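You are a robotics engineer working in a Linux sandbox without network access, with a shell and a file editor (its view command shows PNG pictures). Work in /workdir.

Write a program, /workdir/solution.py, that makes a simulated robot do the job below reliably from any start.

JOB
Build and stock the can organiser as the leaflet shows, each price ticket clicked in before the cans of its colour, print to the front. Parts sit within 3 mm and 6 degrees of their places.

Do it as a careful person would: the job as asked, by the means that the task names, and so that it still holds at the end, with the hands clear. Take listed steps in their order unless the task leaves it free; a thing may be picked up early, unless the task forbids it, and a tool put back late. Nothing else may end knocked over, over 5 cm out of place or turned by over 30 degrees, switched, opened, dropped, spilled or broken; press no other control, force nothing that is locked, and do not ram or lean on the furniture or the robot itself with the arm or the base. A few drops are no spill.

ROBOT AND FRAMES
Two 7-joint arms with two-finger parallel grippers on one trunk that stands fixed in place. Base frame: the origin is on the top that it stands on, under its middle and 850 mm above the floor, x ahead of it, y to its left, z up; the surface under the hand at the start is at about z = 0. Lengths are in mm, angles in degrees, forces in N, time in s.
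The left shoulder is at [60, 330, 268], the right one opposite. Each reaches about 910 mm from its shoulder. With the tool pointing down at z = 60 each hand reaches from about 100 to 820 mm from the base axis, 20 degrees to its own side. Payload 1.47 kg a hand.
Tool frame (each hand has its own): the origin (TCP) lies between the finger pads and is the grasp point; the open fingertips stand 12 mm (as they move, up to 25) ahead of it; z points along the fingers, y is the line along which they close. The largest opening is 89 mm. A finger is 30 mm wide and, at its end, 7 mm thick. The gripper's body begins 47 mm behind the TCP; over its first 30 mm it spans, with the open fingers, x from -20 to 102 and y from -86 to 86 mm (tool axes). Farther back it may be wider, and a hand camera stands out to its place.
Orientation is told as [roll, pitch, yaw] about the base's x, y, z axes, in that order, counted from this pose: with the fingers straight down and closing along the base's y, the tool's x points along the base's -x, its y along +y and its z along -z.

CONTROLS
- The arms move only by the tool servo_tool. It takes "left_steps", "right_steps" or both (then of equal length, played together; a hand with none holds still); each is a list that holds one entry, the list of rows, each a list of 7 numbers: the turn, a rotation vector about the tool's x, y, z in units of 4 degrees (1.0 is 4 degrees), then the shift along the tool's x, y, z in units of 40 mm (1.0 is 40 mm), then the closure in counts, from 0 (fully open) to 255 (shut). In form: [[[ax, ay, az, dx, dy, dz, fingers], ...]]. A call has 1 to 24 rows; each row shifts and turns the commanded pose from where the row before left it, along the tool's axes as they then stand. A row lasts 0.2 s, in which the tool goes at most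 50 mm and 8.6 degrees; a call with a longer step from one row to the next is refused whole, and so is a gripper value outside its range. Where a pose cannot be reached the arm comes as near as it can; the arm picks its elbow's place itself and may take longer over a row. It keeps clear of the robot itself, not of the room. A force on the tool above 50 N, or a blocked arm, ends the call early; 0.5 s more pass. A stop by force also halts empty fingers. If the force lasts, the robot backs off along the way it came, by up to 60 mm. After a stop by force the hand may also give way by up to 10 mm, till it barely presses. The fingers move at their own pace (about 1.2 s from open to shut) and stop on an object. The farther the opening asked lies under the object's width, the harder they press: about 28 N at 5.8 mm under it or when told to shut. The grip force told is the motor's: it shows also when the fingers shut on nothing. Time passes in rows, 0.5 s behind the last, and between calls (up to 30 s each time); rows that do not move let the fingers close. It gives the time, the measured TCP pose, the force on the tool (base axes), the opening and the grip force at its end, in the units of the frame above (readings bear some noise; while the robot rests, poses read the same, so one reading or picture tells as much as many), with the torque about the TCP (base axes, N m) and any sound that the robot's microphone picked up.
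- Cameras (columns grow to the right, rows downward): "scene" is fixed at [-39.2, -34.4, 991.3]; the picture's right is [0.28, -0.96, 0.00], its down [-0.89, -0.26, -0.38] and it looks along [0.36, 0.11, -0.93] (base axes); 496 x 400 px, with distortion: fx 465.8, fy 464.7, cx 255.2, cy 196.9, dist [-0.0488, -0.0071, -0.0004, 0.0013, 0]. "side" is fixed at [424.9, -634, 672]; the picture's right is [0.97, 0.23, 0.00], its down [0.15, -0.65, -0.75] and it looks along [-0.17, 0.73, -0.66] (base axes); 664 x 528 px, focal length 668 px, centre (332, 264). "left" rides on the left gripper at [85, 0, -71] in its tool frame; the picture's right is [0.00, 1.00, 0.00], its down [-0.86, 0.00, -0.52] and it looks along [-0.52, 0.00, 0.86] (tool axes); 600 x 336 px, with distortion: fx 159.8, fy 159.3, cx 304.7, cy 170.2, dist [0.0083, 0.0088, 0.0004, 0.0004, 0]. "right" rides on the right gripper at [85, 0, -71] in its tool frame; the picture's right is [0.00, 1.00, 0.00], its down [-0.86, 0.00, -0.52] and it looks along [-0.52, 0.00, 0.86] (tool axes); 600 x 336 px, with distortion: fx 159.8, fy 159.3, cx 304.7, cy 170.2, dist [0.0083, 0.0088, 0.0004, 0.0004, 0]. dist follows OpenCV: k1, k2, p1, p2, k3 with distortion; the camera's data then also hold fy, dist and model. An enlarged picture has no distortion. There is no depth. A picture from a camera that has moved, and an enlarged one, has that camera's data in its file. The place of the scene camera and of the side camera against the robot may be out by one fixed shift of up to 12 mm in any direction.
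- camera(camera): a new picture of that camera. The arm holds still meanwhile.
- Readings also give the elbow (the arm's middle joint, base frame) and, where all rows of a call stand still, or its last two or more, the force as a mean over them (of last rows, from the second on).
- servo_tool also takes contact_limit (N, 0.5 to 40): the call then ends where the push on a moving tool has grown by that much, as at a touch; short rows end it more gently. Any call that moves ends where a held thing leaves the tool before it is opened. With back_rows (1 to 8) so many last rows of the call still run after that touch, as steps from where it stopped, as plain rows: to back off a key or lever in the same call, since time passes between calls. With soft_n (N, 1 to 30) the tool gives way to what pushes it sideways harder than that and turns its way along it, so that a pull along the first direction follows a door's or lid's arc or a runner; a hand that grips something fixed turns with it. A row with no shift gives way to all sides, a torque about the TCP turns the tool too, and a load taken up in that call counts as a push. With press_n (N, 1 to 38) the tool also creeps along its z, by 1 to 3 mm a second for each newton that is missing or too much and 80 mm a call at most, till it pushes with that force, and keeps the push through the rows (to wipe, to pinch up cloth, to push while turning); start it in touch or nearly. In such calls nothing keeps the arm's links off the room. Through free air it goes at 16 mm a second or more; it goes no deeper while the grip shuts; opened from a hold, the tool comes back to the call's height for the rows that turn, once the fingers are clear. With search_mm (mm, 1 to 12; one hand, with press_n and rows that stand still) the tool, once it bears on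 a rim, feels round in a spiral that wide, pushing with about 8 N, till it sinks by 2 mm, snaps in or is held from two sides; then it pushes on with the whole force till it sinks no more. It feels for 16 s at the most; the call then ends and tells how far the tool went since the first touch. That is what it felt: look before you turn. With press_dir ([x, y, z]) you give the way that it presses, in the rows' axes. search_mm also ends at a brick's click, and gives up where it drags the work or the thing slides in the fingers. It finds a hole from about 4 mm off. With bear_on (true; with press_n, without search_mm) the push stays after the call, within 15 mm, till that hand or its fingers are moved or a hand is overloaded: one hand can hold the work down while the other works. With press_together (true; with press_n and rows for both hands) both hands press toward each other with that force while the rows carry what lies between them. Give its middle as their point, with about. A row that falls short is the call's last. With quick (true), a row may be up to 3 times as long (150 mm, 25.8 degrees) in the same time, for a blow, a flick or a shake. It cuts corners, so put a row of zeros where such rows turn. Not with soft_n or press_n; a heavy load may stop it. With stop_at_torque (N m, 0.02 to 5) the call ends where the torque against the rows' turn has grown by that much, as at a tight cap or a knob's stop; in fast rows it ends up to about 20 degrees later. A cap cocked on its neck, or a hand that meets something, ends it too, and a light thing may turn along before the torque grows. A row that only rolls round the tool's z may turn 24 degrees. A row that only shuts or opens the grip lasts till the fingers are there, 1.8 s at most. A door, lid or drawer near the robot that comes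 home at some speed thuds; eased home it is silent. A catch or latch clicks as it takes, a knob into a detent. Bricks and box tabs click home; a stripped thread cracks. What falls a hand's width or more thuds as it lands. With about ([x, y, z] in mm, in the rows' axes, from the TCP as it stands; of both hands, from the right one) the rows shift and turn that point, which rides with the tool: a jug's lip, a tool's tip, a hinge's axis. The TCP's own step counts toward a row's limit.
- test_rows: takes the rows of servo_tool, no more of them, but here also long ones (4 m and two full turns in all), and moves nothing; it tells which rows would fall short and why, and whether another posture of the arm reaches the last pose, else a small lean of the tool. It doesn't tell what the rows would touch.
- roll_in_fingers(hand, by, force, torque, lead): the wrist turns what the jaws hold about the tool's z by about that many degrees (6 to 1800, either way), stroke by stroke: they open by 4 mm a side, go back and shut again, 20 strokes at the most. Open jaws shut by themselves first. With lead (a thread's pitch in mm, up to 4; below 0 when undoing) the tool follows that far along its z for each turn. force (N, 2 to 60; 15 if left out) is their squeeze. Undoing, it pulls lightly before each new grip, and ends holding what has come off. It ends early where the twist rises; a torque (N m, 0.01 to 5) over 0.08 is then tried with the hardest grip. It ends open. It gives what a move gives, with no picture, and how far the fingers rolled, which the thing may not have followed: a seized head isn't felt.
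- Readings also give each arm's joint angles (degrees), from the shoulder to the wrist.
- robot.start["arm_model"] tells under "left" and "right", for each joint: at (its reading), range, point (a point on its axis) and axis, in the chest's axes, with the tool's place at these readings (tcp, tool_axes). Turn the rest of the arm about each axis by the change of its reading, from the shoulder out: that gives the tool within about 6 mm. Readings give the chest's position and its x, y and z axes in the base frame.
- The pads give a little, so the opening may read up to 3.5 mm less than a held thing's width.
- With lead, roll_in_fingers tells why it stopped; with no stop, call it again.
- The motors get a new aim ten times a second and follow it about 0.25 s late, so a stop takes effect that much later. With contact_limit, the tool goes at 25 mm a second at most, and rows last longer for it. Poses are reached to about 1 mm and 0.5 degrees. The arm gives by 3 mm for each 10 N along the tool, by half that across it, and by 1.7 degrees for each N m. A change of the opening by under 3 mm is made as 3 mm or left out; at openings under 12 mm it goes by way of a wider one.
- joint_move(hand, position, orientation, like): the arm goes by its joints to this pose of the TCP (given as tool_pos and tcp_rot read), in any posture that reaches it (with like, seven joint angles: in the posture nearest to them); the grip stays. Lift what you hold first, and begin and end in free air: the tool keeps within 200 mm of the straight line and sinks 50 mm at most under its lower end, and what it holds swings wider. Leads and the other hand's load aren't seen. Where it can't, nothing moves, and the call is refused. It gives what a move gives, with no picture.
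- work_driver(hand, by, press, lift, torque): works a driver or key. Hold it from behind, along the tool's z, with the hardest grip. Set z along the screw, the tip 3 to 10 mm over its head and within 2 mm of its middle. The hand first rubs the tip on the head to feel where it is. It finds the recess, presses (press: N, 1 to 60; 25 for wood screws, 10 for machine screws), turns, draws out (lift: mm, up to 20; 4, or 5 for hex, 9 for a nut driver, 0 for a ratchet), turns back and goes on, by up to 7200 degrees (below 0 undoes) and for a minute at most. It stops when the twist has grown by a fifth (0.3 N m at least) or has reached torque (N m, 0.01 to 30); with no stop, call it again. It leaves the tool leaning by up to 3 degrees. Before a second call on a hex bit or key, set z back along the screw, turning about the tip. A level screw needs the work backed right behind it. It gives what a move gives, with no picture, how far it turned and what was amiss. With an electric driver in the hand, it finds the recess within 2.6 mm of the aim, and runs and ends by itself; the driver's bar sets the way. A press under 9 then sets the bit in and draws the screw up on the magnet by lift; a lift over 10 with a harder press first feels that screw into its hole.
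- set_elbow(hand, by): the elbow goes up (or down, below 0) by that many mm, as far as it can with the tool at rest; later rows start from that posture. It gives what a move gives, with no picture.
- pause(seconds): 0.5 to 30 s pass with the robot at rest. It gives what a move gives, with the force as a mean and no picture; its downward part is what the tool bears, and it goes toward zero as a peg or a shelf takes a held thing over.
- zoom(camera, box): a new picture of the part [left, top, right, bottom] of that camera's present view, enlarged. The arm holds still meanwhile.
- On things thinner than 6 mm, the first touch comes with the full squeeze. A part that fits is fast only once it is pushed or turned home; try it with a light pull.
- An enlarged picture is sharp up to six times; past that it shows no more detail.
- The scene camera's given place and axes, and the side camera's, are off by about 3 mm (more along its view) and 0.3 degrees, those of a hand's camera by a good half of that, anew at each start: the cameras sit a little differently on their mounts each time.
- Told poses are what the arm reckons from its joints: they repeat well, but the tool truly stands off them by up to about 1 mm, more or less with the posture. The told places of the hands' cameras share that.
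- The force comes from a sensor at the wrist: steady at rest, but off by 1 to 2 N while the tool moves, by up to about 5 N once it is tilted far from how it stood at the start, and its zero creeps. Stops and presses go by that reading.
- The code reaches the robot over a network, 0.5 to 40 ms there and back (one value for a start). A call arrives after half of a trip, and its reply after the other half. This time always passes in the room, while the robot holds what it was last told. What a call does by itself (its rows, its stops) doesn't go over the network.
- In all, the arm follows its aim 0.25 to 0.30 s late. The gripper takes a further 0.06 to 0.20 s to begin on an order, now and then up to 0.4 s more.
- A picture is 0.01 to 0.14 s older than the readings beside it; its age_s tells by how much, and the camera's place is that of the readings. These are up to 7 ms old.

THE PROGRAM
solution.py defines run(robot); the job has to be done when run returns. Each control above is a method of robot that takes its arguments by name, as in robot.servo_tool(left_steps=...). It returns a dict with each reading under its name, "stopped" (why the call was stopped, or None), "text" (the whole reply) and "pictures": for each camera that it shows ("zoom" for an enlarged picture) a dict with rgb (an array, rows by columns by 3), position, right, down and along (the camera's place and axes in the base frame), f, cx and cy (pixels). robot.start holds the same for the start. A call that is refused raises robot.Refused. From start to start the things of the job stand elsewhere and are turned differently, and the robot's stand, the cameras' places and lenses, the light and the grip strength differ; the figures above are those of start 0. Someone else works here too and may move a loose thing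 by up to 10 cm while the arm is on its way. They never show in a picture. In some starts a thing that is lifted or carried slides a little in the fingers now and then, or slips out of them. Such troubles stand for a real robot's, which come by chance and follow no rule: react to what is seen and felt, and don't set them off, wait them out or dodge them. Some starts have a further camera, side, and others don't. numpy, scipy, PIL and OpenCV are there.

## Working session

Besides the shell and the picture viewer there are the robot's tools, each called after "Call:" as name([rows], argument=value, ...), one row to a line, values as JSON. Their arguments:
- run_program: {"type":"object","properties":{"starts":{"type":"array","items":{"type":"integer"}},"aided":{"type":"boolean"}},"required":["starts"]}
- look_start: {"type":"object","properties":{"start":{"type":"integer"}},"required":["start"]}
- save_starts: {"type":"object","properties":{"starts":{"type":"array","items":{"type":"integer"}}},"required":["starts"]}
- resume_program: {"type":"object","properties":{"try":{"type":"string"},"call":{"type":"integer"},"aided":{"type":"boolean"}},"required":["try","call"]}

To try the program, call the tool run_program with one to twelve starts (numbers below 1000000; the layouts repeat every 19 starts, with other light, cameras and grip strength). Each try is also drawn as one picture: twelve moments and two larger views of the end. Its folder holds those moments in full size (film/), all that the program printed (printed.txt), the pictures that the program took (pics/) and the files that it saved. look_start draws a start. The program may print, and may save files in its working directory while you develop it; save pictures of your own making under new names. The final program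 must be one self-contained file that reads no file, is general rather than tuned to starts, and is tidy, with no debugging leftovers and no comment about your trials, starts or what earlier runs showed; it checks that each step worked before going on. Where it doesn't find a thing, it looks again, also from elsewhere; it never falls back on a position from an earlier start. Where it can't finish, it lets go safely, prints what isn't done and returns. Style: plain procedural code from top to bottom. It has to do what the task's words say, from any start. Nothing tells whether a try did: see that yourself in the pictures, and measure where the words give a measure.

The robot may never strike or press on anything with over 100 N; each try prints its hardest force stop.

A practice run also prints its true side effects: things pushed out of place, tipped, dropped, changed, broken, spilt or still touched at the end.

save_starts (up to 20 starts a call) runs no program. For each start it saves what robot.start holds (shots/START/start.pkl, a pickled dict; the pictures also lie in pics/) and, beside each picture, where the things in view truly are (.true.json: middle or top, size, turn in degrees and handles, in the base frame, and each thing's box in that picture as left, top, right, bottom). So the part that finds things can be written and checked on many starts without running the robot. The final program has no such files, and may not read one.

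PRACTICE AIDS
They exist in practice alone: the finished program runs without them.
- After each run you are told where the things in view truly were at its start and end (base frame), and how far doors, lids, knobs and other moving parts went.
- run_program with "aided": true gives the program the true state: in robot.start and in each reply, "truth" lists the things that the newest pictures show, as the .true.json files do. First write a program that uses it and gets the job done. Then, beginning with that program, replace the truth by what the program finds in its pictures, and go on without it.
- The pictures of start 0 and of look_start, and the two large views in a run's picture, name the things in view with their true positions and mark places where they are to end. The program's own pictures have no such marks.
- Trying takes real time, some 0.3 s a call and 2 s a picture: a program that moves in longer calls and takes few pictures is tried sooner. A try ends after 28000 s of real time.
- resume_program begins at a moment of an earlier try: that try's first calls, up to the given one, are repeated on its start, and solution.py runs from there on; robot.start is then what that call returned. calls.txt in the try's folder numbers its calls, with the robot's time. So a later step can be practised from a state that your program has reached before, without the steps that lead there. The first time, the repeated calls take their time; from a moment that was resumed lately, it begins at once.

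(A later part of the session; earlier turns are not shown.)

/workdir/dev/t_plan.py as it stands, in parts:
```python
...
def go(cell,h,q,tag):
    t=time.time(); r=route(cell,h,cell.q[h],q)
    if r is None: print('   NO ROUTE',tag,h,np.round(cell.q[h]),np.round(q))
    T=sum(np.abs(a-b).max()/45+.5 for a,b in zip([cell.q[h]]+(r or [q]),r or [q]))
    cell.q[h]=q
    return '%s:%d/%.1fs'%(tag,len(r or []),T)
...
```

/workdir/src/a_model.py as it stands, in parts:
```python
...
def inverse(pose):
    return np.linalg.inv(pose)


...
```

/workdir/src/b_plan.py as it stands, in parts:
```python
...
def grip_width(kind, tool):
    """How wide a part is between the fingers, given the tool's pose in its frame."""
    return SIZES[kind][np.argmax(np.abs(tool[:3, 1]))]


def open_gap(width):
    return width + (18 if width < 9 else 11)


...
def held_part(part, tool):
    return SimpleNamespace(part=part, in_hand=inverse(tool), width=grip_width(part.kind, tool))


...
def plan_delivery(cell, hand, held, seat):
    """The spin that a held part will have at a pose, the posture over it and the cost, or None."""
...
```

```bash
cd /workdir && sed -n 331,640p src/e_job.py; cat src/z_dev.py
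```

```text
    if reading(cell, hand, "contact_force")[2] > 1.5:
        eased = cell.aim[hand].copy()
        eased[2, 3] = tool_pose(cell, hand)[2, 3] + 0.5
        servo(cell, hand, (eased, 5))
    log(cell, "  let go", reading(cell, hand, "contact_force"), verbose=True)  # DEV
    set_fingers(cell, hand, release_gap(held.width))
    cell.held[hand] = None
    rise(cell, hand, carry_height(cell, held.part))


def hand_over(cell, seat):
    """Pass the held part to the other hand, which takes it by a better grasp."""
    giver, taker = cell.active, other(cell.active)
    held, plan = cell.held[giver], plan_hand_over(cell, seat)
    if plan is None:
        raise RuntimeError(f"no hand can bring the {held.part.kind} to its place")
    taking = held_part(held.part, plan.grasp)
    set_fingers(cell, taker, open_gap(taking.width))
    if travel(cell, giver, plan.postures[giver]) or servo(cell, giver, (plan.pose @ inverse(held.in_hand), 20)):
        return
    goal = held.part.pose @ plan.grasp
    if holds(cell, giver) and not travel(cell, taker, plan.postures[taker]):
        stopped = (servo(cell, taker, (goal @ shift(z=-40), 15)) or servo(cell, taker, (goal, 4), contact_limit=7))
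        log(cell, "  taker", stopped, (inverse(goal) @ tool_pose(cell, taker))[:3, 3], truth(cell, held.part))  # DEV
        if apart(tool_pose(cell, taker), goal)[0] < 3 and shut_on(cell, taker, taking.width):
            cell.held, cell.active = {giver: None, taker: taking}, taker
        empty = other(cell.active)
        set_fingers(cell, empty, release_gap(held.width) if empty == giver else open_gap(taking.width))
        servo(cell, empty, (cell.aim[empty] @ shift(z=-30), 7), (cell.aim[empty] @ shift(z=-70), 20))
        log(cell, "HANDED OVER", cell.active == taker)  # DEV
    take_turn(cell, cell.active)


def is_caught(cell, hand):
    """Feel whether the tabs of the held part are in their slots: there they cannot be moved aside."""
    held, start = cell.held[hand], cell.aim[hand].copy()
    aside = (start @ held.in_hand)[:3, 0 if held.part.kind == "divider" else 1] * (7, 7, 0)
    start[2, 3] = tool_pose(cell, hand)[2, 3] + 2.5
    servo(cell, hand, (start, 5))
    caught = servo(cell, hand, (shift(*aside) @ start, 1), contact_limit=4) is not None
    log(cell, "  caught", caught, tool_pose(cell, hand)[:3, 3] - start[:3, 3], reading(cell, hand, "contact_force"))  # DEV
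    servo(cell, hand, (start, 5), (shift(z=-2.5) @ start, 3))
    return caught


def find_slot(cell, hand, goal):
    """Bring the tabs of the held part into their slots, feeling for them if need be."""
    along = unit((goal @ cell.held[hand].in_hand)[:3, 0] * (1, 1, 0))
    for offset in (0, 5, -5, 10, -10):
        aim = shift(*along * offset) @ goal
        above = come_down(cell, hand, aim, TAB_DEPTH + SAG + 6, 12)
        log(cell, "  down", above, offset, reading(cell, hand, "contact_force"), cell.heard)  # DEV
        if above is None or not holds(cell, hand):
            return False
        # A part that stops too high either stands on the rim or has slid down in the fingers.
        if above > 2.5 and (above < 7.5 or is_caught(cell, hand)):
            press_down(cell, hand, 3, press_n=10)
        elif above > 2.5 and "sank" not in press_down(cell, hand, 2, press_n=12, search_mm=4):
            if "snap" not in cell.heard and not is_caught(cell, hand):
                rise(cell, hand, 14)
                continue
        return True
    return False


def click_home(cell, hand):
    """Press the held ticket down until it clicks, or at least holds against a light pull."""
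    for force in (14, 22, 32):
        if "snap" not in cell.heard:
            press_down(cell, hand, 5, press_n=force)
    if "snap" in cell.heard:
        return True
    servo(cell, hand, (shift(z=0.5) @ tool_pose(cell, hand), 3))
    return servo(cell, hand, (shift(z=5) @ cell.aim[hand], 0.5), contact_limit=3) is not None


def insert(cell, hand, seat, click):
    """Lower the held part into a place. Returns whether it went home."""
    goal = seat @ inverse(cell.held[hand].in_hand)
    cell.heard = []
    if cell.held[hand].part.kind == "can":
        above = come_down(cell, hand, goal, 100, 12)
        log(cell, "  down", above, reading(cell, hand, "contact_force"), cell.heard)  # DEV
        return above is not None and above < SAG + 5 and holds(cell, hand)
    return find_slot(cell, hand, goal) and (not click or click_home(cell, hand))


def deliver(cell, step, stopover):
    """Carry the held part to its seat, or to a stopover, and put it in. Returns False if it slips out."""
    part, misses = cell.held[cell.active].part, 0
    for _ in range(9):
        hand, seat = cell.active, seat_pose(cell.base, step)
        if not holds(cell, hand):
            return False
        plan = plan_delivery(cell, hand, cell.held[hand], seat if stopover is None else stopover)
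        if plan is None or misses == 2:
            slots = (slot for slot in stopovers(cell, part, seat) if plan_delivery(cell, hand, cell.held[hand], slot))
            stopover, misses = next(slots, None) if tilt_of(cell.held[hand].in_hand @ DOWN) < 50 else None, 0
            log(cell, "NO DELIVERY", stopover)  # DEV
            if stopover is None and plan is None:
                hand_over(cell, seat)
        elif travel(cell, hand, plan.posture):
            cell.failed[hand] += [plan.posture] if holds(cell, hand) else []
        elif stopover is None and not see_base(cell):
            find_base(cell)
        else:
            look(cell, hand, part.pose, (90, 90, 50)) if "truth" in cell.readings else None  # DEV
            log(cell, "  load", truth(cell, part))  # DEV
            over = cell.aim[hand]
            seat = (seat_pose(cell.base, step) if stopover is None else stopover) @ turn("z", plan.spin)
            if insert(cell, hand, seat, click=part.kind == "ticket" and stopover is None):
                let_go(cell, hand)
                part.pose, part.step = seat, step if stopover is None else None
                return True
            rise(cell, hand, over[2, 3] - cell.aim[hand][2, 3])
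            misses += 1
    raise RuntimeError(f"the {part.kind} does not go into its place")


# ---------------------------------------------------------------------------------------------
# The job

def misfit(cell, part, pose):
    """How far the middle of a part at this pose is from where it belongs."""
    middle = shift(z=SIZES[part.kind][2] / 2)
    return apart(pose @ middle, seat_pose(cell.base, part.step) @ middle)[0]


def is_off(cell, part, pose):
    """Whether a can stands too far aside, or a plate leans in its slot."""
    if part.kind == "can":
        return misfit(cell, part, pose) > 1.6
    return part.kind != "ticket" and tilt_of(pose) > 2.5


def settle(cell, part):
    """Check a part that has been put in, and right it if need be. One that is out of its place is loose again."""
    for _ in range(3):
        if not see_part(cell, part) and part.kind != "ticket":
            if not see_base(cell):
                find_base(cell)
            find_again(cell, part, part.pose[:3, 3])
        log(cell, "  check", inverse(seat_pose(cell.base, part.step)) @ part.pose, misfit(cell, part, part.pose), tilt_of(part.pose))  # DEV
        if misfit(cell, part, part.pose) > 7 or not stands(part):
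            log(cell, "OUT OF ITS PLACE")  # DEV
            part.step = None
            return
        plan = is_off(cell, part, part.pose) and plan_transfer(cell, part, part.pose)
        if not plan:
            return
        log(cell, "RIGHTING")  # DEV
        if grip(cell, plan):
            hand, pose = plan.hand, levelled(part.pose)
            if part.kind == "can":
                pose[:3, 3] = seat_pose(cell.base, part.step)[:3, 3]
                servo(cell, hand, (shift(z=2) @ cell.aim[hand], 2))
                come_down(cell, hand, pose @ inverse(cell.held[hand].in_hand), 2, 5)
            let_go(cell, hand)
            part.pose = pose


def inspect(cell):
    """Look the organiser over from two sides, and see to the parts that seem to be off in both views."""
    parts = [part for part in cell.parts if part.step is not None and part.kind != "ticket"]
    verdicts = []
    for _, view in islice(views_over(cell, cell.base[:3, 3], (230, 230, 111), 270), 2):
        pose, share = fit_base(cell, view, cell.base)
        if share > 0.45:
            move_base(cell, pose)
            poses = [measure_part(view, part) for part in parts]
            log(cell, "inspect", share, [pose is not None and (misfit(cell, part, pose) if part.kind == "can" else tilt_of(pose)) for part, pose in zip(parts, poses)])  # DEV
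            verdicts.append([0 if pose is None else 1 if is_off(cell, part, pose) else -1
                             for part, pose in zip(parts, poses)])
    for part, verdict in zip(parts, np.sum(verdicts, 0) if verdicts else ()):
        if verdict > 0:
            log(cell, "SUSPECT", part.step)  # DEV
            plan = plan_transfer(cell, part, part.pose)
            if plan:
                take_turn(cell, plan.hand)
                if not travel(cell, plan.hand, plan.posture):
                    settle(cell, part)


def make_room(cell):
    """Slide the base, by the foot of a plate in it, to where the hands can reach all of its places."""
    handles = [part for part in cell.parts if part.step is not None and part.kind in ("tall stop", "divider")]
    goal = cell.base[0, 3] + (best_slide(cell) if handles else 0)
    # The best handle is pulled square to its face, on a line through the middle of the base.
    handles.sort(key=lambda part: abs(part.pose[1, 3] - cell.base[1, 3]) + 100 * abs(part.pose[0, 0]))
    for handle in handles[:2] * 2:
        slide = goal - cell.base[0, 3]
        if abs(slide) < 5 or handle.step is None:
            continue
        plan = plan_transfer(cell, handle, shift(slide) @ handle.pose, deeper=SIZES[handle.kind][2] - 47)
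        if plan and grip(cell, plan):
            hand, start, before = plan.hand, tool_pose(cell, plan.hand), handle.pose
            servo(cell, hand, (shift(slide + 4 * np.sign(slide)) @ cell.aim[hand], 2), contact_limit=38)
            log(cell, "  slid", tool_pose(cell, hand)[:3, 3] - start[:3, 3], reading(cell, hand, "contact_force"))  # DEV
            servo(cell, hand, (shift(-4 * np.sign(slide)) @ cell.aim[hand], 2))
            move = shift(*(tool_pose(cell, hand) - start)[:2, 3])
            let_go(cell, hand)
            handle.pose = before
            move_base(cell, move @ cell.base)
            if not see_base(cell):
                find_base(cell)
            settle(cell, handle)


def try_step(cell, step):
    """Fetch a part and put it in, or get as far with that as the parts allow."""
    kind, colour = LEAFLET[step][:2]
    plan = plan_step(cell, step)
    if kind not in ("can", "ticket") and (not plan or plan.cost > 22 and stands(plan.part)):
        make_room(cell)
        plan = plan_step(cell, step)
    if not plan and not any(cell.failed.values()):
        raise RuntimeError(f"no hand can bring a {colour} {kind} to its place")
    if not plan:
        cell.failed = {hand: [] for hand in HANDS}
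        return
    part = plan.part
    log(cell, step, part.kind, part.colour, plan.hand, "lean", plan.lean, "cost", plan.cost, plan.stopover)  # DEV
    if not grip(cell, plan):
        return
    origin = part.pose
    if stands(part) and all(apart(origin, slot)[0] > 20 for _, slot in cell.vacated):
        cell.vacated.append((kind, levelled(origin)))
    rise(cell, plan.hand, carry_height(cell, part))
    if not deliver(cell, step, plan.stopover):
        log(cell, "SLIPPED OUT", cell.heard)  # DEV
        last = part.pose[:3, 3]
        cell.held, part.pose = dict.fromkeys(HANDS), origin
        if np.linalg.norm((last - origin[:3, 3])[:2]) > 20:
            find_again(cell, part, last)
    elif part.step is not None:
        settle(cell, part)


def open_steps(cell):
    done = [part.step for part in cell.parts]
    return [step for step in range(len(LEAFLET)) if step not in done]


def build(cell, end):
    """Do the leaflet's steps before this one, each until its part sits in its place."""
    tries = [0] * end
    while min(open_steps(cell), default=end) < end:
        step = open_steps(cell)[0]
        tries[step] += 1
        if tries[step] > 12:
            raise RuntimeError(f"the {LEAFLET[step][0]} could not be put in")
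        try_step(cell, step)


def set_down(cell):
    """Put what a hand still holds back where it came from, or else on what is below it."""
    hand, held = cell.active, cell.held[cell.active]
    if held and holds(cell, hand):
        plans = (plan_delivery(cell, hand, held, slot) for slot in free_slots(cell, held.part))
        for plan in islice(filter(None, plans), 1):
            travel(cell, hand, plan.posture)
        servo(cell, hand, (shift(z=-cell.aim[hand][2, 3]) @ cell.aim[hand], 4), contact_limit=5)
        let_go(cell, hand)
    cell.held = dict.fromkeys(HANDS)


def new_cell(robot):
    """All that is known about the robot and its surroundings."""
    cell = SimpleNamespace(robot=robot, readings=dict(robot.start), heard=[], active="right", rest={},
                           held=dict.fromkeys(HANDS), counts=dict.fromkeys(HANDS, 0), corrections={},
                           failed={hand: [] for hand in HANDS}, margins=MARGINS[0],
                           anchor=None, base=None, parts=[], vacated=[])
    cell.aim = {hand: tool_pose(cell, hand) for hand in HANDS}
    cell.mounts = {hand: inverse(cell.aim[hand]) @ camera_pose(robot.start["pictures"][hand]) for hand in HANDS}
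    return cell


def run(robot):
    cell = new_cell(robot)
    first_can = [kind for kind, *_ in LEAFLET].index("can")
    try:
        survey(cell)
        build(cell, first_can)
        make_room(cell)
        inspect(cell)
        build(cell, len(LEAFLET))
        inspect(cell)
        build(cell, len(LEAFLET))
    except (RuntimeError, robot.Refused) as trouble:
        print("Stopped:", trouble)
        set_down(cell)
    for hand in cell.rest:
        if np.abs(joints_of(cell, hand) - cell.rest[hand]).max() > 5:
            travel(cell, hand, cell.rest[hand])
    undone = [f"{LEAFLET[step][1]} {LEAFLET[step][0]}" for step in open_steps(cell)]
    print("Not in place: " + ", ".join(undone) if undone else "The organiser is built and stocked.")
    log(cell, "end", _time.time() - _T0)  # DEV


import time as _time
_T0 = _time.time()
def _fmt(x):
    if isinstance(x, np.ndarray) and x.shape == (4, 4):
        return "<%.1f %.1f %.1f|%.1f>" % (*x[:3, 3], yaw_of(x))
    if isinstance(x, np.ndarray) and x.ndim == 0: x = float(x)
    if isinstance(x, (np.ndarray, list, tuple)):
        return "(" + " ".join(_fmt(v) for v in x) + ")"
    if isinstance(x, (float, np.floating)):
        return ("%.2f" if abs(x) < 1 else "%.1f") % x
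    return str(x)
def log(cell, *items, verbose=False):
    with open("log.txt", "a") as f:
        f.write("%4.0f #%d v%d %s%s\n" % (cell.readings["t"], _N[0], len(_V) - 1, "~" if verbose else "", " ".join(_fmt(x) for x in items)))
def heard(cell):
    return {k: v for k, v in cell.readings.items() if "sound" in k or "heard" in k}
def truth(cell, part, pose=None):
    things = cell.readings.get("truth")
    if not things: return ""
    things = things["things"] if isinstance(things, dict) else things
    c = transform(part.pose if pose is None else pose, [(0, 0, (SIZES[part.kind][2] - (0 if part.kind == "can" else TAB_DEPTH)) / 2)])[0]
    t = min(things, key=lambda t: np.linalg.norm(t["centre"] - c))
    d = np.round(t["centre"] - c, 1)
    if np.linalg.norm(d) > 45: return ""
    return "true d%s yaw %d tilt %s" % (_fmt(d), (t["yaw"] - yaw_of(part.pose if pose is None else pose) + 90) % 180 - 90, t.get("tilt"))
_N = [0]
_call = call
def call(cell, control, **arguments):
    reply = _call(cell, control, **arguments)
    _N[0] += 1
    with open("replies.txt", "a") as f:
        f.write("#%d %s %s\n%s\n" % (_N[0], control, str(arguments)[:300], reply["text"][:1500]))
    if reply["stopped"] and ("contact_limit" not in arguments or "held" in reply["stopped"]): log(cell, "STOP", control, reply["stopped"][:110], verbose="it sank" in reply["stopped"])
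    if reply.get("heard") not in (None, "snap"): log(cell, "HEARD", reply["heard"])
    return reply
import pickle as _pickle, copy as _copy, sys as _sys
_V = []
_look = look
def look(cell, camera, pose=None, size=None):
    view = _look(cell, camera, pose, size)
    state = _copy.deepcopy({k: v for k, v in vars(cell).items() if k not in ("robot", "readings")})
    state["readings"] = {k: v for k, v in cell.readings.items() if k != "pictures"}
    _V.append(dict(state=state, camera=camera, why=_sys._getframe(1).f_code.co_name, covers=list(view.covers)))
    with open("views.pkl", "ab") as f: _pickle.dump(_V[-1], f)
    return view
```

```bash
cd /workdir && ls dev runs && cat dev/t_plan.py && cat dev/x_drop.py && cat dev/t_find.py && cat dev/samples.py dev/rp.py
```

```text
dev:
acc.py
h0.py
h1.py
k0.py
k1.py
ov.py
rp.py
samples.py
sum.py
t_base.py
t_cal.py
t_fail.py
t_find.py
t_lab.py
t_lid.py
t_lid2.py
t_plan.py
t_probe.py
t_tick.py
t_tk.py
t_why.py
u.py
v_f.py
v_l.py
v_lid.py
v_s.py
v_t.py
vz.py
x1.py
x2.py
x3.py
x_drop.py
x_lift.py
x_near.py
x_probe.py

runs:
002_start0
003_start0
004_start0
005_start0
006_start0
007_start0
008_start4
009_start0
009_start12
009_start18
009_start4
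010_start12
010_start4
011_start12
011_start4
012_start4
013_start4
014_start0
015_start0
016_start0
017_start21
017_start31
017_start37
017_start4
018_start0
019_start0
020_start38
020_start39
020_start40
020_start41
020_start42
020_start47
020_start50
020_start51
021_start38
021_start41
021_start51
022_start58
022_start59
022_start60
022_start61
022_start62
022_start63
022_start64
022_start65
022_start67
022_start68
022_start71
022_start72
023_start0
024_start0
024_start11
024_start14
024_start15
024_start4
024_start7
import os,sys,pickle,json,glob,time
import numpy as np
exec(open('/workdir/src/a_model.py').read()+open('/workdir/src/b_plan.py').read())
sys.path.insert(0,'/workdir')
from dev.u import SH
def joints_of(cell,h): return cell.q[h]
def reading(cell,h,k): return cell.gap[h]
def log(cell,*a,**k): print('    ',*[round(x,1) if isinstance(x,float) else x for x in a],end=';')
def truth(s):
    T={}
    for f in sorted(glob.glob(f'/workdir/shots/{s}/pics/*true.json')):
        for t in json.load(open(f))['things']: T[(t['name'],tuple(t['centre']))]=t
    return list(T.values())
KIND={'lane divider':('divider','white'),'low stop':('low stop','green'),'tall stop':('tall stop','red'),'stout can':('can','black'),'pale ale can':('can','orange'),'pilsner can':('can','blue')}
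def make(s):
    d=pickle.load(open(f'/workdir/shots/{s}/start.pkl','rb'))
    cell=SimpleNamespace(q={h:np.array(d[h+'_joint angles']) for h in HANDS},gap={h:88.7 for h in HANDS},held={h:None for h in HANDS},parts=[],active='left',failed={h:[] for h in HANDS},vacated=[])
    for t in truth(s):
        if t['name']=='organiser base': cell.base=upright(*t['centre'][:2],18,t['yaw']+90)
        else:
            k,c=KIND[t['name']]; cell.parts.append(SimpleNamespace(kind=k,colour=c,pose=upright(*t['centre'][:2],16,t['yaw'] if k!='can' else 0),done=False,step=None))
    dx,dy=SH[s]
    if sum(p.kind=='can' for p in cell.parts)<6: cell.parts.append(SimpleNamespace(kind='can',colour='blue',pose=upright(380+dx,-279+dy,16),done=False,step=None))
    for c,y in (('blue',-135),('black',-207),('orange',-279)): cell.parts.append(SimpleNamespace(kind='ticket',colour=c,pose=upright(200+dx,y+dy,16,-90),done=False,step=None))
    dv=[p for p in cell.parts if p.kind=='divider']
    cell.rack=upright(*np.mean([p.pose[:2,3] for p in dv],0),16,yaw_of(dv[0].pose))@shift(-47)
    cell.anchor=np.array([*cell.rack[:2,3],0]); cell.margins=MARGINS[0]
    return cell
def go(cell,h,q,tag):
    t=time.time(); r=route(cell,h,cell.q[h],q)
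    if r is None: print('   NO ROUTE',tag,h,np.round(cell.q[h]),np.round(q))
    T=sum(np.abs(a-b).max()/45+.5 for a,b in zip([cell.q[h]]+(r or [q]),r or [q]))
    cell.q[h]=q
    return '%s:%d/%.1fs'%(tag,len(r or []),T)
if __name__=='__main__':
  for s in map(int,sys.argv[1:]):
    cell=make(s); t0=time.time()
    cell.rest={h:rest_posture(cell,h) for h in HANDS}
    print('layout',s,'rack',np.round(cell.rack[:2,3]-SH[s]),round(yaw_of(cell.rack)),'base',np.round(cell.base[:2,3]),round(yaw_of(cell.base)))
    go(cell,'right',cell.rest['right'],'park'),go(cell,'left',cell.rest['left'],'park')
    t=time.time()
    dx=best_slide(cell)
    print('  slide',dx,'%.1f'%(time.time()-t)); cell.base=shift(dx)@cell.base
    step=0
    while step<len(LEAFLET):
        kind,col=LEAFLET[step][:2]; seat=seat_pose(cell.base,step); t=time.time()
        pl=plan_step(cell,step)
        if cell.margins!=MARGINS[0]: print('  tight',kind,col)
        if pl is None:
            part=spare_parts(cell,step)[0]; print('  FAIL',kind,col,np.round(part.pose[:2,3]),np.round(seat[:2,3])); part.pose=seat; part.step=step; step+=1; continue
        t=time.time()-t; h=pl.hand; txt=''; part=pl.part
        if h!=cell.active: txt+=go(cell,cell.active,cell.rest[cell.active],'park'); cell.active=h
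        cell.gap[h]=open_gap(kind)
        txt+=' '+go(cell,h,pl.posture,'pick')
        cell.held[h]=SimpleNamespace(part=part,in_hand=inverse(pl.grasp)); cell.gap[h]=grip_width(kind)
        txt+=' '+go(cell,h,pl.put,'put')
        if (pl.cost>24 or abs(pl.lean)>30 or pl.stopover is not None or kind=='ticket' and os.environ.get('T')): print('  %-9s %-6s %-5s lean %3d spin %4d cost %.1f'%(kind,col,h,pl.lean,pl.spin,pl.cost),txt,'%.1f'%t,'STOPOVER' if pl.stopover is not None else '')
        cell.held[h]=None; cell.vacated.append((kind,part.pose))
        if pl.stopover is not None: part.pose=pl.stopover
        else: part.pose=seat; part.step=step; step+=1


def sample_views(cell, part, point):
    n = 0
    for hand, view in views_over(cell, point, (260, 260, 40), 240, -30):
        n += 1
        if n == 4: break
    log(cell, "SAMPLE", part.kind, part.colour, point, n)


def run(robot):
    cell = new_cell(robot)
    survey(cell)
    rng = np.random.default_rng(int(cell.base[0, 3] * 10))
    by = lambda kind: [p for p in cell.parts if p.kind == kind]
    side = int(rng.integers(2))
    jobs = [(by("tall stop")[side], None), (by("divider")[3 - side], None), (by("low stop")[2 - 2 * side], None),
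            (by("ticket")[rng.integers(3)], None), (by("divider")[0], 7 + side), (by("low stop")[2 * side], 3 + 2 * (1 - side))]
    for part, step in jobs:
        seat = part.pose if step is None else seat_pose(cell.base, step)
        plan = plan_transfer(cell, part, seat)
        if not plan: continue
        hand = plan.hand
        log(cell, 0, part.kind, part.colour, hand, "lean", plan.lean)
        try:
            if not grip(cell, plan): continue
        except RuntimeError as e:
            log(cell, "ERROR", e); continue
        start = cell.aim[hand]
        rise(cell, hand, carry_height(cell, part))
        if step is not None:
            d = plan_delivery(cell, hand, seat)
            travel(cell, hand, d[1])
        over = cell.aim[hand]
        h = rng.uniform(0, 65)
        off = seat[:3, 1] * rng.uniform(1.2, 3) * rng.choice([-1, 1]) + seat[:3, 0] * rng.normal() * 1.5
        servo(cell, hand, (shift(*off) @ shift(z=-h) @ over, 30))
        set_fingers(cell, hand, open_gap(part.kind) + 6)
        cell.held[hand] = None
        servo(cell, hand, (shift(z=30) @ over, 30))
        cell.parts = [p for p in cell.parts if p is not part]
        log(cell, "dropped from", carry_height(cell, part) - h, off, cell.heard)
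        sample_views(cell, part, seat[:3, 3])
    log(cell, "end")
exec(open('/workdir/dev/rp.py').read()); exec(open('/workdir/dev/samples.py').read())
from PIL import Image
from multiprocessing import Pool
S=samples(os.environ.get('PAT','024_*'))
def one(i):
    s=S[i]; R=records(s.run); cv=[replay(s.run,k,R) for k in s.ks]; cell=cv[-1][0]; views=[v for _,v in cv]
    first=[p for p in replay(s.run,s.ks[0]-1,R)[0].parts if p.kind==s.kind and all(apart(p.pose,q.pose)[0]>5 for q in cell.parts)]
    part=new_part(s.kind,s.colour,shift(300,300,0)@first[0].pose if os.environ.get('BLIND') else first[0].pose); t0=time.time()
    import io,contextlib
    with contextlib.redirect_stdout(io.StringIO()) as o: pose=spot_part(cell,views,part,s.point)
    if pose is not None: part.pose=pose
    out=f'{i} {time.time()-t0:.0f}s '+o.getvalue().strip()[8:190]
    ims=[]
    for v in views[:2]:
        im=draw(v,[(outline(v,part),(0,255,255))],1,.8); c=project(v,transform(part.pose,[(0,0,SIZES[s.kind][2]/2)]))[0]
        r=90 if s.kind=='divider' else 60
        ims.append(cv2.resize(cv2.getRectSubPix(im,(2*r,2*r),tuple(map(float,c))),(168,168)))
    im=np.hstack(ims); cv2.putText(im,f'{i}',(2,12),0,.45,(255,255,0),1)
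    return out,im,part.pose
ids=[int(a) for a in sys.argv[1:]] or range(len(S))
with Pool(2) as p: res=p.map(one,ids)
for r in res: print(r[0])
pickle.dump({i:r[2] for i,r in zip(ids,res)},open('/workdir/v/found.pkl','wb'))
ims=[r[1] for r in res]; n=4; ims+=[ims[0]*0]*(-len(ims)%n)
Image.fromarray(np.vstack([np.hstack(ims[j:j+n]) for j in range(0,len(ims),n)])).save('v/a.png')
def samples(pattern='024_*'):
    out=[]
    for d in sorted(glob.glob('/workdir/runs/'+pattern),key=lambda d:(d.split('/')[-1][:3],int(d.split('start')[1]))):
        for l in open(d+'/log.txt'):
            if 'SAMPLE' in l:
                w=l.replace('(',' ').replace(')',' ').split(); k=int(w[2][1:]); n=int(w[-1])
                out.append(SimpleNamespace(run=os.path.basename(d),ks=list(range(k-n+1,k+1)),kind=' '.join(w[4:-5]),colour=w[-5],point=np.array(w[-4:-1],float)))
    return out
import sys,json,glob,pickle,time,os
import numpy as np
sys.path.insert(0,'/workdir')
exec(''.join(open(f).read() for f in sorted(glob.glob('/workdir/src/[a-e]_*.py'))))
_d=open('/workdir/src/z_dev.py').read()
exec(_d[:_d.index('def log(')]+_d[_d.index('def heard('):_d.index('_N = [0]')])
QUIET=[False]
def log(cell,*items,verbose=False):
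    if not QUIET[0]: print(' '.join(_fmt(x) for x in items))
from dev.u import load,SH
from mont import mont
np.set_printoptions(suppress=True,precision=2,linewidth=200)
def files(run): return sorted(glob.glob(f'/workdir/runs/{run}/pics/*_zoom.png'),key=lambda f:int(os.path.basename(f).split('_')[0]))
def records(run):
    out=[]
    with open(f'/workdir/runs/{run}/views.pkl','rb') as f:
        while True:
            try: out.append(pickle.load(f))
            except EOFError: return out
def V(f,corr=np.eye(4)):
    p=load(f); v=as_view(p,corr); v.rgb=p['rgb']; v.calibrated=not np.allclose(corr,np.eye(4)); return v
def replay(run,k,recs=None):
    r=(recs or records(run))[k]; cell=SimpleNamespace(**r['state'])
    v=V(files(run)[k],cell.corrections.get(r['camera'],np.eye(4))); v.covers=list(r['covers']); v.why=r['why']; v.camera=r['camera']
    return cell,v
def draw(view,items,zoom=1,gamma=.7):
    im=cv2.resize((255*(view.rgb/255.)**gamma).astype('u1'),None,fx=zoom,fy=zoom,interpolation=cv2.INTER_CUBIC)
    for pts,col in items:
        for u,v in project(view,pts):
            if abs(u)<5000 and abs(v)<5000: cv2.circle(im,(int(((u+.5)*zoom-.5)*16),int(((v+.5)*zoom-.5)*16)),12,col,-1,cv2.LINE_AA,4)
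    return im
def outline(view,part): return transform(part.pose,part_edges(view,part.pose,part.kind,part.colour)[:,:3])
def things(cell):
    t=cell.readings.get('truth') or []
    return t['things'] if isinstance(t,dict) else t
def recal(run,R):
    out={}
    for h in HANDS:
        ks=[k for k,r in enumerate(R) if r['why']=='calibrate' and r['camera']==h][-2:]
        cv=[replay(run,k,R) for k in ks]; cell=cv[-1][0]
        pose,_=fit_base(cell,cv[-1][1],cell.base,(9,3,1.2))
        out[h]=camera_correction([v for _,v in cv],upright(*pose[:2,3],18,yaw_of(pose)),empty_slots(cell))
    return out
def replay2(run,k,R,corr):
    cell,v=replay(run,k,R)
    if v.camera in corr: v.pose=v.pose@inverse(cell.corrections.get(v.camera,np.eye(4)))@corr[v.camera]
    return cell,v
```

```bash
cd /workdir && python3 - <<'E'
s=open('dev/t_plan.py').read()
s=s.replace("cell.gap[h]=open_gap(kind)","width=grip_width(kind,pl.grasp); cell.gap[h]=open_gap(width)")
s=s.replace("cell.held[h]=SimpleNamespace(part=part,in_hand=inverse(pl.grasp)); cell.gap[h]=grip_width(kind)","cell.held[h]=held_part(part,pl.grasp); cell.gap[h]=width")
s=s.replace("txt+=' '+go(cell,h,pl.put,'put')","d=plan_delivery(cell,h,cell.held[h],seat if pl.stopover is None else pl.stopover)\n        if d is None: print('  NO DELIVERY',kind,col)\n        elif d.spin%180: txt+=' SPIN%d'%d.spin\n        txt+=' '+go(cell,h,d.posture if d else pl.put,'put')")
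open('dev/t_plan.py','w').write(s)
E
(OMP_NUM_THREADS=1 python3 dev/t_plan.py 0 1 2 3 4 5 6 7 8 9 > v/plan_a.txt 2>&1 &
OMP_NUM_THREADS=1 python3 dev/t_plan.py 10 11 12 13 14 15 16 17 18 > v/plan_b.txt 2>&1 & wait); cat v/plan_a.txt v/plan_b.txt | cut -c1-200
```

```text
layout 0 rack [308. 307.] 0 base [287.  57.] 1
        slide 0 12.1;  slide 0 3.3
  ticket    orange left  lean -10 spin    0 cost 10.8  pick:1/4.6s put:1/1.4s 7.1 STOPOVER
layout 1 rack [296. 308.] -3 base [266.  48.] -4
        slide 0 12.5;  slide 0 3.5
  low stop  green  left  lean -45 spin  180 cost 27.2 park:2/3.3s pick:2/3.2s put:1/2.9s 3.1 
  tight low stop green
  ticket    orange left  lean -10 spin    0 cost 14.1 park:1/2.0s pick:2/5.5s put:1/1.4s 6.2 STOPOVER
layout 2 rack [312. 308.] 3 base [252.  72.] -95
        slide 0 14.0;  slide 0 5.0
  ticket    orange right lean -20 spin    0 cost 13.4  pick:1/1.8s put:1/1.0s 6.5 STOPOVER
layout 3 rack [294. 310.] 4 base [284. 253.] 2
        slide 0 inf;        slide 25 28.9;        slide -25 inf;        slide 45 20.0;  slide 45 5.4
layout 4 rack [308. 307.] 0 base [259. 265.] 2
        slide 0 inf;        slide 25 inf;        slide -25 inf;        slide 45 inf;        slide -45 inf;        slide 70 20.8;  slide 70 2.5
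layout 5 rack [308. 312.] -3 base [240.  96.] 6
        slide 0 15.6;  slide 0 5.0
layout 6 rack [315. 318.] -3 base [330. 260.] -4
        slide 0 18.7;  slide 0 3.2
layout 7 rack [314. 311.] 2 base [316. 103.] 3
        slide 0 12.5;  slide 0 5.1
layout 8 rack [308. 307.] 0 base [256. 259.] 3
        slide 0 inf;        slide 25 inf;        slide -25 inf;        slide 45 inf;        slide -45 inf;        slide 70 21.9;  slide 70 2.6
layout 9 rack [296. 307.] -5 base [266. 151.] -3
        slide 0 29.4;        slide 25 28.8;        slide -25 29.8;        slide 45 28.5;        slide -45 27.8;  slide 0 18.8
  low stop  green  left  lean  45 spin  180 cost 29.4  pick:1/3.0s put:2/7.7s 1.4 
layout 10 rack [308. 307.] 0 base [292. 208.] -3
        slide 0 28.2;        slide 25 19.1;  slide 25 9.2
layout 11 rack [291. 306.] -1 base [326. 107.] -3
        slide 0 12.5;  slide 0 2.6
layout 12 rack [302. 314.] 0 base [322. 221.] 93
        slide 0 inf;        slide 25 inf;        slide -25 18.8;  slide -25 5.7
layout 13 rack [308. 307.] 0 base [254. 233.] 98
        slide 0 13.7;  slide 0 2.6
layout 14 rack [308. 307.] 0 base [334. 101.] -1
        slide 0 13.8;  slide 0 4.9
layout 15 rack [301. 312.] 1 base [357. 263.] -1
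        slide 0 14.4;  slide 0 2.1
layout 16 rack [308. 307.] 0 base [265. 246.] 88
        slide 0 17.8;  slide 0 3.8
layout 17 rack [308. 307.] 0 base [286. 256.] 0
        slide 0 inf;        slide 25 27.3;        slide -25 inf;        slide 45 19.2;  slide 45 5.3
layout 18 rack [309. 315.] -5 base [233.  45.] -103
        slide 0 14.0;  slide 0 8.1
  low stop  green  left  lean -45 spin  180 cost 23.1 park:1/2.9s pick:2/3.2s put:1/1.6s 2.8 
  ticket    orange left  lean -10 spin    0 cost 14.1 park:2/3.8s pick:1/5.0s put:1/1.4s 8.2 STOPOVER
```

Call:
run_program(starts=[58,60], aided=true)

```text
start 58: the program ran to its end; ended at 795 s after 530 calls; force stops 0; side effects: none; picture: runs/025_start58/film.png
truly, at the start (base frame, mm): organiser base middle [266.0, 48.0, 9.0], turned -94.0 degrees; lane divider middle [347.0, 390.0, 39.0], turned -3.0 degrees; lane divider middle [344.0, 334.0, 39.0], turned -3.0 degrees; lane divider middle [341.0, 278.0, 39.0], turned -3.0 degrees; lane divider middle [338.0, 222.0, 39.0], turned -3.0 degrees; low stop middle [197.0, 386.0, 31.0], turned -93.0 degrees; low stop middle [193.0, 314.0, 31.0], turned -93.0 degrees; low stop middle [189.0, 242.0, 31.0], turned -93.0 degrees; tall stop middle [242.0, 384.0, 49.0], turned -93.0 degrees; tall stop middle [238.0, 312.0, 49.0], turned -93.0 degrees; tall stop middle [234.0, 240.0, 49.0], turned -93.0 degrees; stout can middle [274.0, -273.0, 72.0], turned 0.0 degrees; stout can middle [382.0, -121.0, 72.0], turned -96.0 degrees; pale ale can middle [273.0, -129.0, 72.0], turned 25.0 degrees; pale ale can middle [373.0, -201.0, 72.0], turned 0.0 degrees; pilsner can middle [273.0, -201.0, 72.0], turned 50.0 degrees
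truly, at the end (base frame, mm): organiser base middle [266.0, 48.0, 9.0], turned -94.0 degrees; lane divider middle [267.0, -52.0, 41.0], turned 176.0 degrees; lane divider middle [272.0, 14.0, 41.0], turned 176.0 degrees; lane divider middle [277.0, 80.0, 41.0], turned 176.0 degrees; lane divider middle [281.0, 146.0, 41.0], turned -4.0 degrees; low stop middle [217.0, 117.0, 33.0], turned -94.0 degrees; low stop middle [208.0, -14.0, 33.0], turned 86.0 degrees; low stop middle [212.0, 52.0, 33.0], turned -94.0 degrees; tall stop middle [328.0, 44.0, 51.0], turned -94.0 degrees; tall stop middle [323.0, -22.0, 51.0], turned -94.0 degrees; tall stop middle [333.0, 110.0, 51.0], turned -94.0 degrees; stout can middle [303.0, 112.0, 74.0], turned -5.0 degrees; stout can middle [247.0, 114.0, 74.0], turned -4.0 degrees; pale ale can middle [243.0, 49.0, 74.0], turned -6.0 degrees; pale ale can middle [298.0, 46.0, 74.0], turned -4.0 degrees; pilsner can middle [239.0, -18.0, 74.0], turned -4.0 degrees
The organiser is built and stocked.

start 60: the program ran to its end; ended at 727 s after 549 calls; force stops 0; side effects: none; picture: runs/025_start60/film.png
truly, at the start (base frame, mm): organiser base middle [284.0, 253.0, 9.0], turned -88.0 degrees; lane divider middle [335.0, 597.0, 39.0], turned 4.0 degrees; lane divider middle [339.0, 541.0, 39.0], turned 4.0 degrees; lane divider middle [343.0, 485.0, 39.0], turned 4.0 degrees; lane divider middle [347.0, 429.0, 39.0], turned 4.0 degrees; low stop middle [187.0, 574.0, 31.0], turned -86.0 degrees; low stop middle [192.0, 502.0, 31.0], turned -86.0 degrees; low stop middle [197.0, 430.0, 31.0], turned -86.0 degrees; tall stop middle [231.0, 577.0, 49.0], turned -86.0 degrees; tall stop middle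 [237.0, 505.0, 49.0], turned -86.0 degrees; tall stop middle [242.0, 434.0, 49.0], turned -86.0 degrees; stout can middle [280.0, -79.0, 72.0], turned 0.0 degrees; stout can middle [380.0, 65.0, 72.0], turned -25.0 degrees; pale ale can middle [280.0, 65.0, 72.0], turned 25.0 degrees; pale ale can middle [380.0, -7.0, 72.0], turned 0.0 degrees; pilsner can middle [280.0, -7.0, 72.0], turned 50.0 degrees
truly, at the end (base frame, mm): organiser base middle [324.0, 253.0, 9.0], turned -88.0 degrees; lane divider middle [335.0, 155.0, 41.0], turned -179.0 degrees; lane divider middle [333.0, 221.0, 41.0], turned 1.0 degrees; lane divider middle [331.0, 286.0, 41.0], turned -178.0 degrees; lane divider middle [329.0, 352.0, 41.0], turned 2.0 degrees; low stop middle [273.0, 186.0, 33.0], turned -88.0 degrees; low stop middle [271.0, 252.0, 33.0], turned 92.0 degrees; low stop middle [269.0, 317.0, 33.0], turned 92.0 degrees; tall stop middle [387.0, 255.0, 51.0], turned -88.0 degrees; tall stop middle [392.0, 190.0, 51.0], turned -88.0 degrees; tall stop middle [385.0, 321.0, 51.0], turned -88.0 degrees; stout can middle [354.0, 320.0, 74.0], turned 1.0 degrees; stout can middle [299.0, 319.0, 74.0], turned 0.0 degrees; pale ale can middle [301.0, 252.0, 74.0], turned 2.0 degrees; pale ale can middle [357.0, 254.0, 74.0], turned 3.0 degrees; pilsner can middle [302.0, 186.0, 74.0], turned -179.0 degrees
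The organiser is built and stocked.
```

```bash
cd /workdir && cat dev/sum.py dev/acc.py | head -70; python3 dev/sum.py 025 | cut -c1-260; python3 dev/acc.py 025 v | cut -c1-200
```

```text
import sys,glob,re
for d in sorted(glob.glob(f'/workdir/runs/{sys.argv[1]}_*'),key=lambda d:int(d.split('start')[1])):
    L=open(d+'/log.txt').read().splitlines()
    pr=open(d+'/printed.txt').read().strip()[-300:] if glob.glob(d+'/printed.txt') else ''
    s=int(d.split('start')[1]); print('==',s,'layout',s%19,L[-1].strip(),pr)
    step=''
    for l in L:
        m=re.match(r' *\d+ #\d+ v\d+ (\d+ \w.*?) lean',l)
        if m: step=m.group(1)
        bad=re.search(r'[A-Z]{4}|slid ',l) and '~' not in l
        m=re.search(r'  down (\S+)',l)
        if m and (m.group(1)=='None' or abs(float(m.group(1)))>4): bad=True
        m=re.search(r'load true d\((\S+) (\S+) (\S+)\) yaw (\S+) tilt (\S+)',l)
        if m and 'ticket' not in step and len(sys.argv)>2 and (max(abs(float(m.group(i))) for i in (1,2,3))>3.6 or abs(float(m.group(5)))>3): bad=True
        m=re.search(r'moved \((\S+) ',l)
        if m and float(m.group(1))>6: bad=True
        if bad: print('  ',step,'|',re.sub(' +',' ',l)[:190])
exec(open('/workdir/dev/rp.py').read())
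import re
ALL=[]
for d in sorted([d for a in sys.argv[1].split(',') for d in glob.glob(f'/workdir/runs/{a}_*')],key=lambda d:int(d.split('start')[1])):
    R=records(os.path.basename(d)); W={}; H={}; base=None
    for k,r in enumerate(R):
        T=things(SimpleNamespace(**r['state']))
        for t in T:
            if 'base' in t['name']: base=upright(*t['centre'][:2],18,t['yaw']+90)
        if base is None: continue
        for step,(kind,col,x,y,yaw) in enumerate(LEAFLET):
            for t in T:
                if kind.split()[-1] in t['name']:
                    e=transform(inverse(base),[t['centre']])[0]-(x,y,(SIZES[kind][2]-(0 if kind=='can' else 10))/2)
                    if np.linalg.norm(e)<12: W[step]=(t['centre'][:2],t.get('tilt',0)); H.setdefault(step,t['centre'][:2])
    if 10 not in W: continue
    P=[s for s in range(10) if s in W and W[s][1]==0]
    f=lambda p:np.r_[np.concatenate([transform(upright(p[0],p[1],0,p[2]),[(*LEAFLET[s][2:4],0)])[0,:2]-W[s][0] for s in P]),p[:2]-base[:2,3]]
    p=least_squares(f,[*base[:2,3],yaw_of(base)]).x; B=upright(p[0],p[1],18,p[2])
    chk={}; step=None
    for l in open(d+'/log.txt'):
        m=re.match(r' *\d+ #\d+ v\d+ (\d+) \w.* (left|right) lean (\S+)',l)
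        if m: step=int(m.group(1)); hand=m.group(2); lean=m.group(3)
        m=re.search(r'v(\d+) +check <(\S+) (\S+) ',l)
        if m:
            b=R[int(m.group(1))]['state']['base']; st=R[int(m.group(1))]['state']
            eb=(inverse(B)@b@shift(*LEAFLET[step][2:4]))[:2,3]-LEAFLET[step][2:4]
            c=np.array([float(m.group(2)),float(m.group(3))])
            T=st['aim'][hand]; chk[step]=(c,eb,hand,lean,yaw_of(inverse(B)@T@DOWN))
    o=[]
    for s in range(10,16):
        if s in W and s in chk:
            e=transform(inverse(B),[(*W[s][0],0)])[0,:2]-LEAFLET[s][2:4]; c,eb,hand,lean,ty=chk[s]
            e0=transform(inverse(B),[(*H[s],0)])[0,:2]-LEAFLET[s][2:4]
            ALL.append([*e,*c,*eb,*(e-e0)])
            o.append('%d%s%s@%d true(%.1f %.1f) chk(%.1f %.1f) base(%.1f %.1f)'%(s,hand[0],'' if lean=='0' else lean,ty,*e,*c,*eb))
    print(d[-7:],' | '.join(o) if len(sys.argv)>2 else ' '.join('%.1f'%np.hypot(*a[:2]) for a in ALL[-len(o):]))
A=np.array(ALL); print('mean',A.mean(0)); print('std ',A.std(0)); print('resid',(A[:,:2]-A[:,2:4]-A[:,4:6]).mean(0),(A[:,:2]-A[:,2:4]-A[:,4:6]).std(0)); print(np.sort(np.hypot(A[:,0],A[:,1]))[-12:])
== 58 layout 1 795 #530 v101 end 1636.3 The organiser is built and stocked.
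   1 tall stop red right |  121 #99 v26 down 10.0 0 (0.20 -0.10 0.60) ()
   5 low stop green right |  273 #196 v42 down 7.7 0 (-0.60 -0.60 -0.10) ()
   18 ticket black left |  786 #528 v101 SUSPECT 4
   18 ticket black left |  786 #528 v101 SUSPECT 3
   18 ticket black left |  786 #528 v101 SUSPECT 5
   18 ticket black left |  786 #528 v101 SUSPECT 15
== 60 layout 3 727 #549 v113 end 1509.0 The organiser is built and stocked.
   9 divider white left |  344 #275 v60 slid (42.2 -0.20 -0.30) (-18.1 -0.10 11.3)
   9 divider white left |  362 #291 v63 slid (1.5 -0.20 0.00) (-16.0 0.80 8.4)
   9 divider white left |  379 #307 v66 slid (1.7 0.00 0.10) (-16.0 0.50 9.3)
   9 divider white left |  395 #321 v70 SUSPECT 2
   9 divider white left |  399 #324 v71 RIGHTING
   9 divider white left |  411 #335 v73 SUSPECT 1
   11 can blue left |  477 #379 v81 RIGHTING
   18 ticket black left |  719 #547 v113 SUSPECT 2
   18 ticket black left |  719 #547 v113 SUSPECT 12
start58 10r@-58 true(0.4 0.3) chk(0.7 0.4) base(-0.5 -0.7) | 12l@67 true(0.7 0.5) chk(0.3 -0.1) base(-0.4 0.6) | 13l@29 true(0.4 -0.5) chk(0.0 0.0) base(-0.1 0.4) | 14l@-36 true(1.1 -1.6) chk(0.9 -0.7
start60 10l@-115 true(1.0 -0.2) chk(0.7 -0.8) base(-0.5 -0.6) | 12l@-118 true(-0.0 -0.1) chk(0.1 -0.8) base(-0.5 -0.5) | 13l@-149 true(0.1 -0.5) chk(0.4 -0.0) base(-0.6 -0.3) | 14l@-29 true(-0.9 -0.5)
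mean [ 0.26 -0.36  0.47 -0.27 -0.42 -0.22  0.01  0.2 ]
std  [0.55 0.7  0.35 0.53 0.24 0.45 0.01 0.4 ]
resid [0.22 0.13] [0.45 0.75]
[0.12 0.48 0.5  0.54 0.65 0.9  1.01 1.03 1.41 1.96]
```

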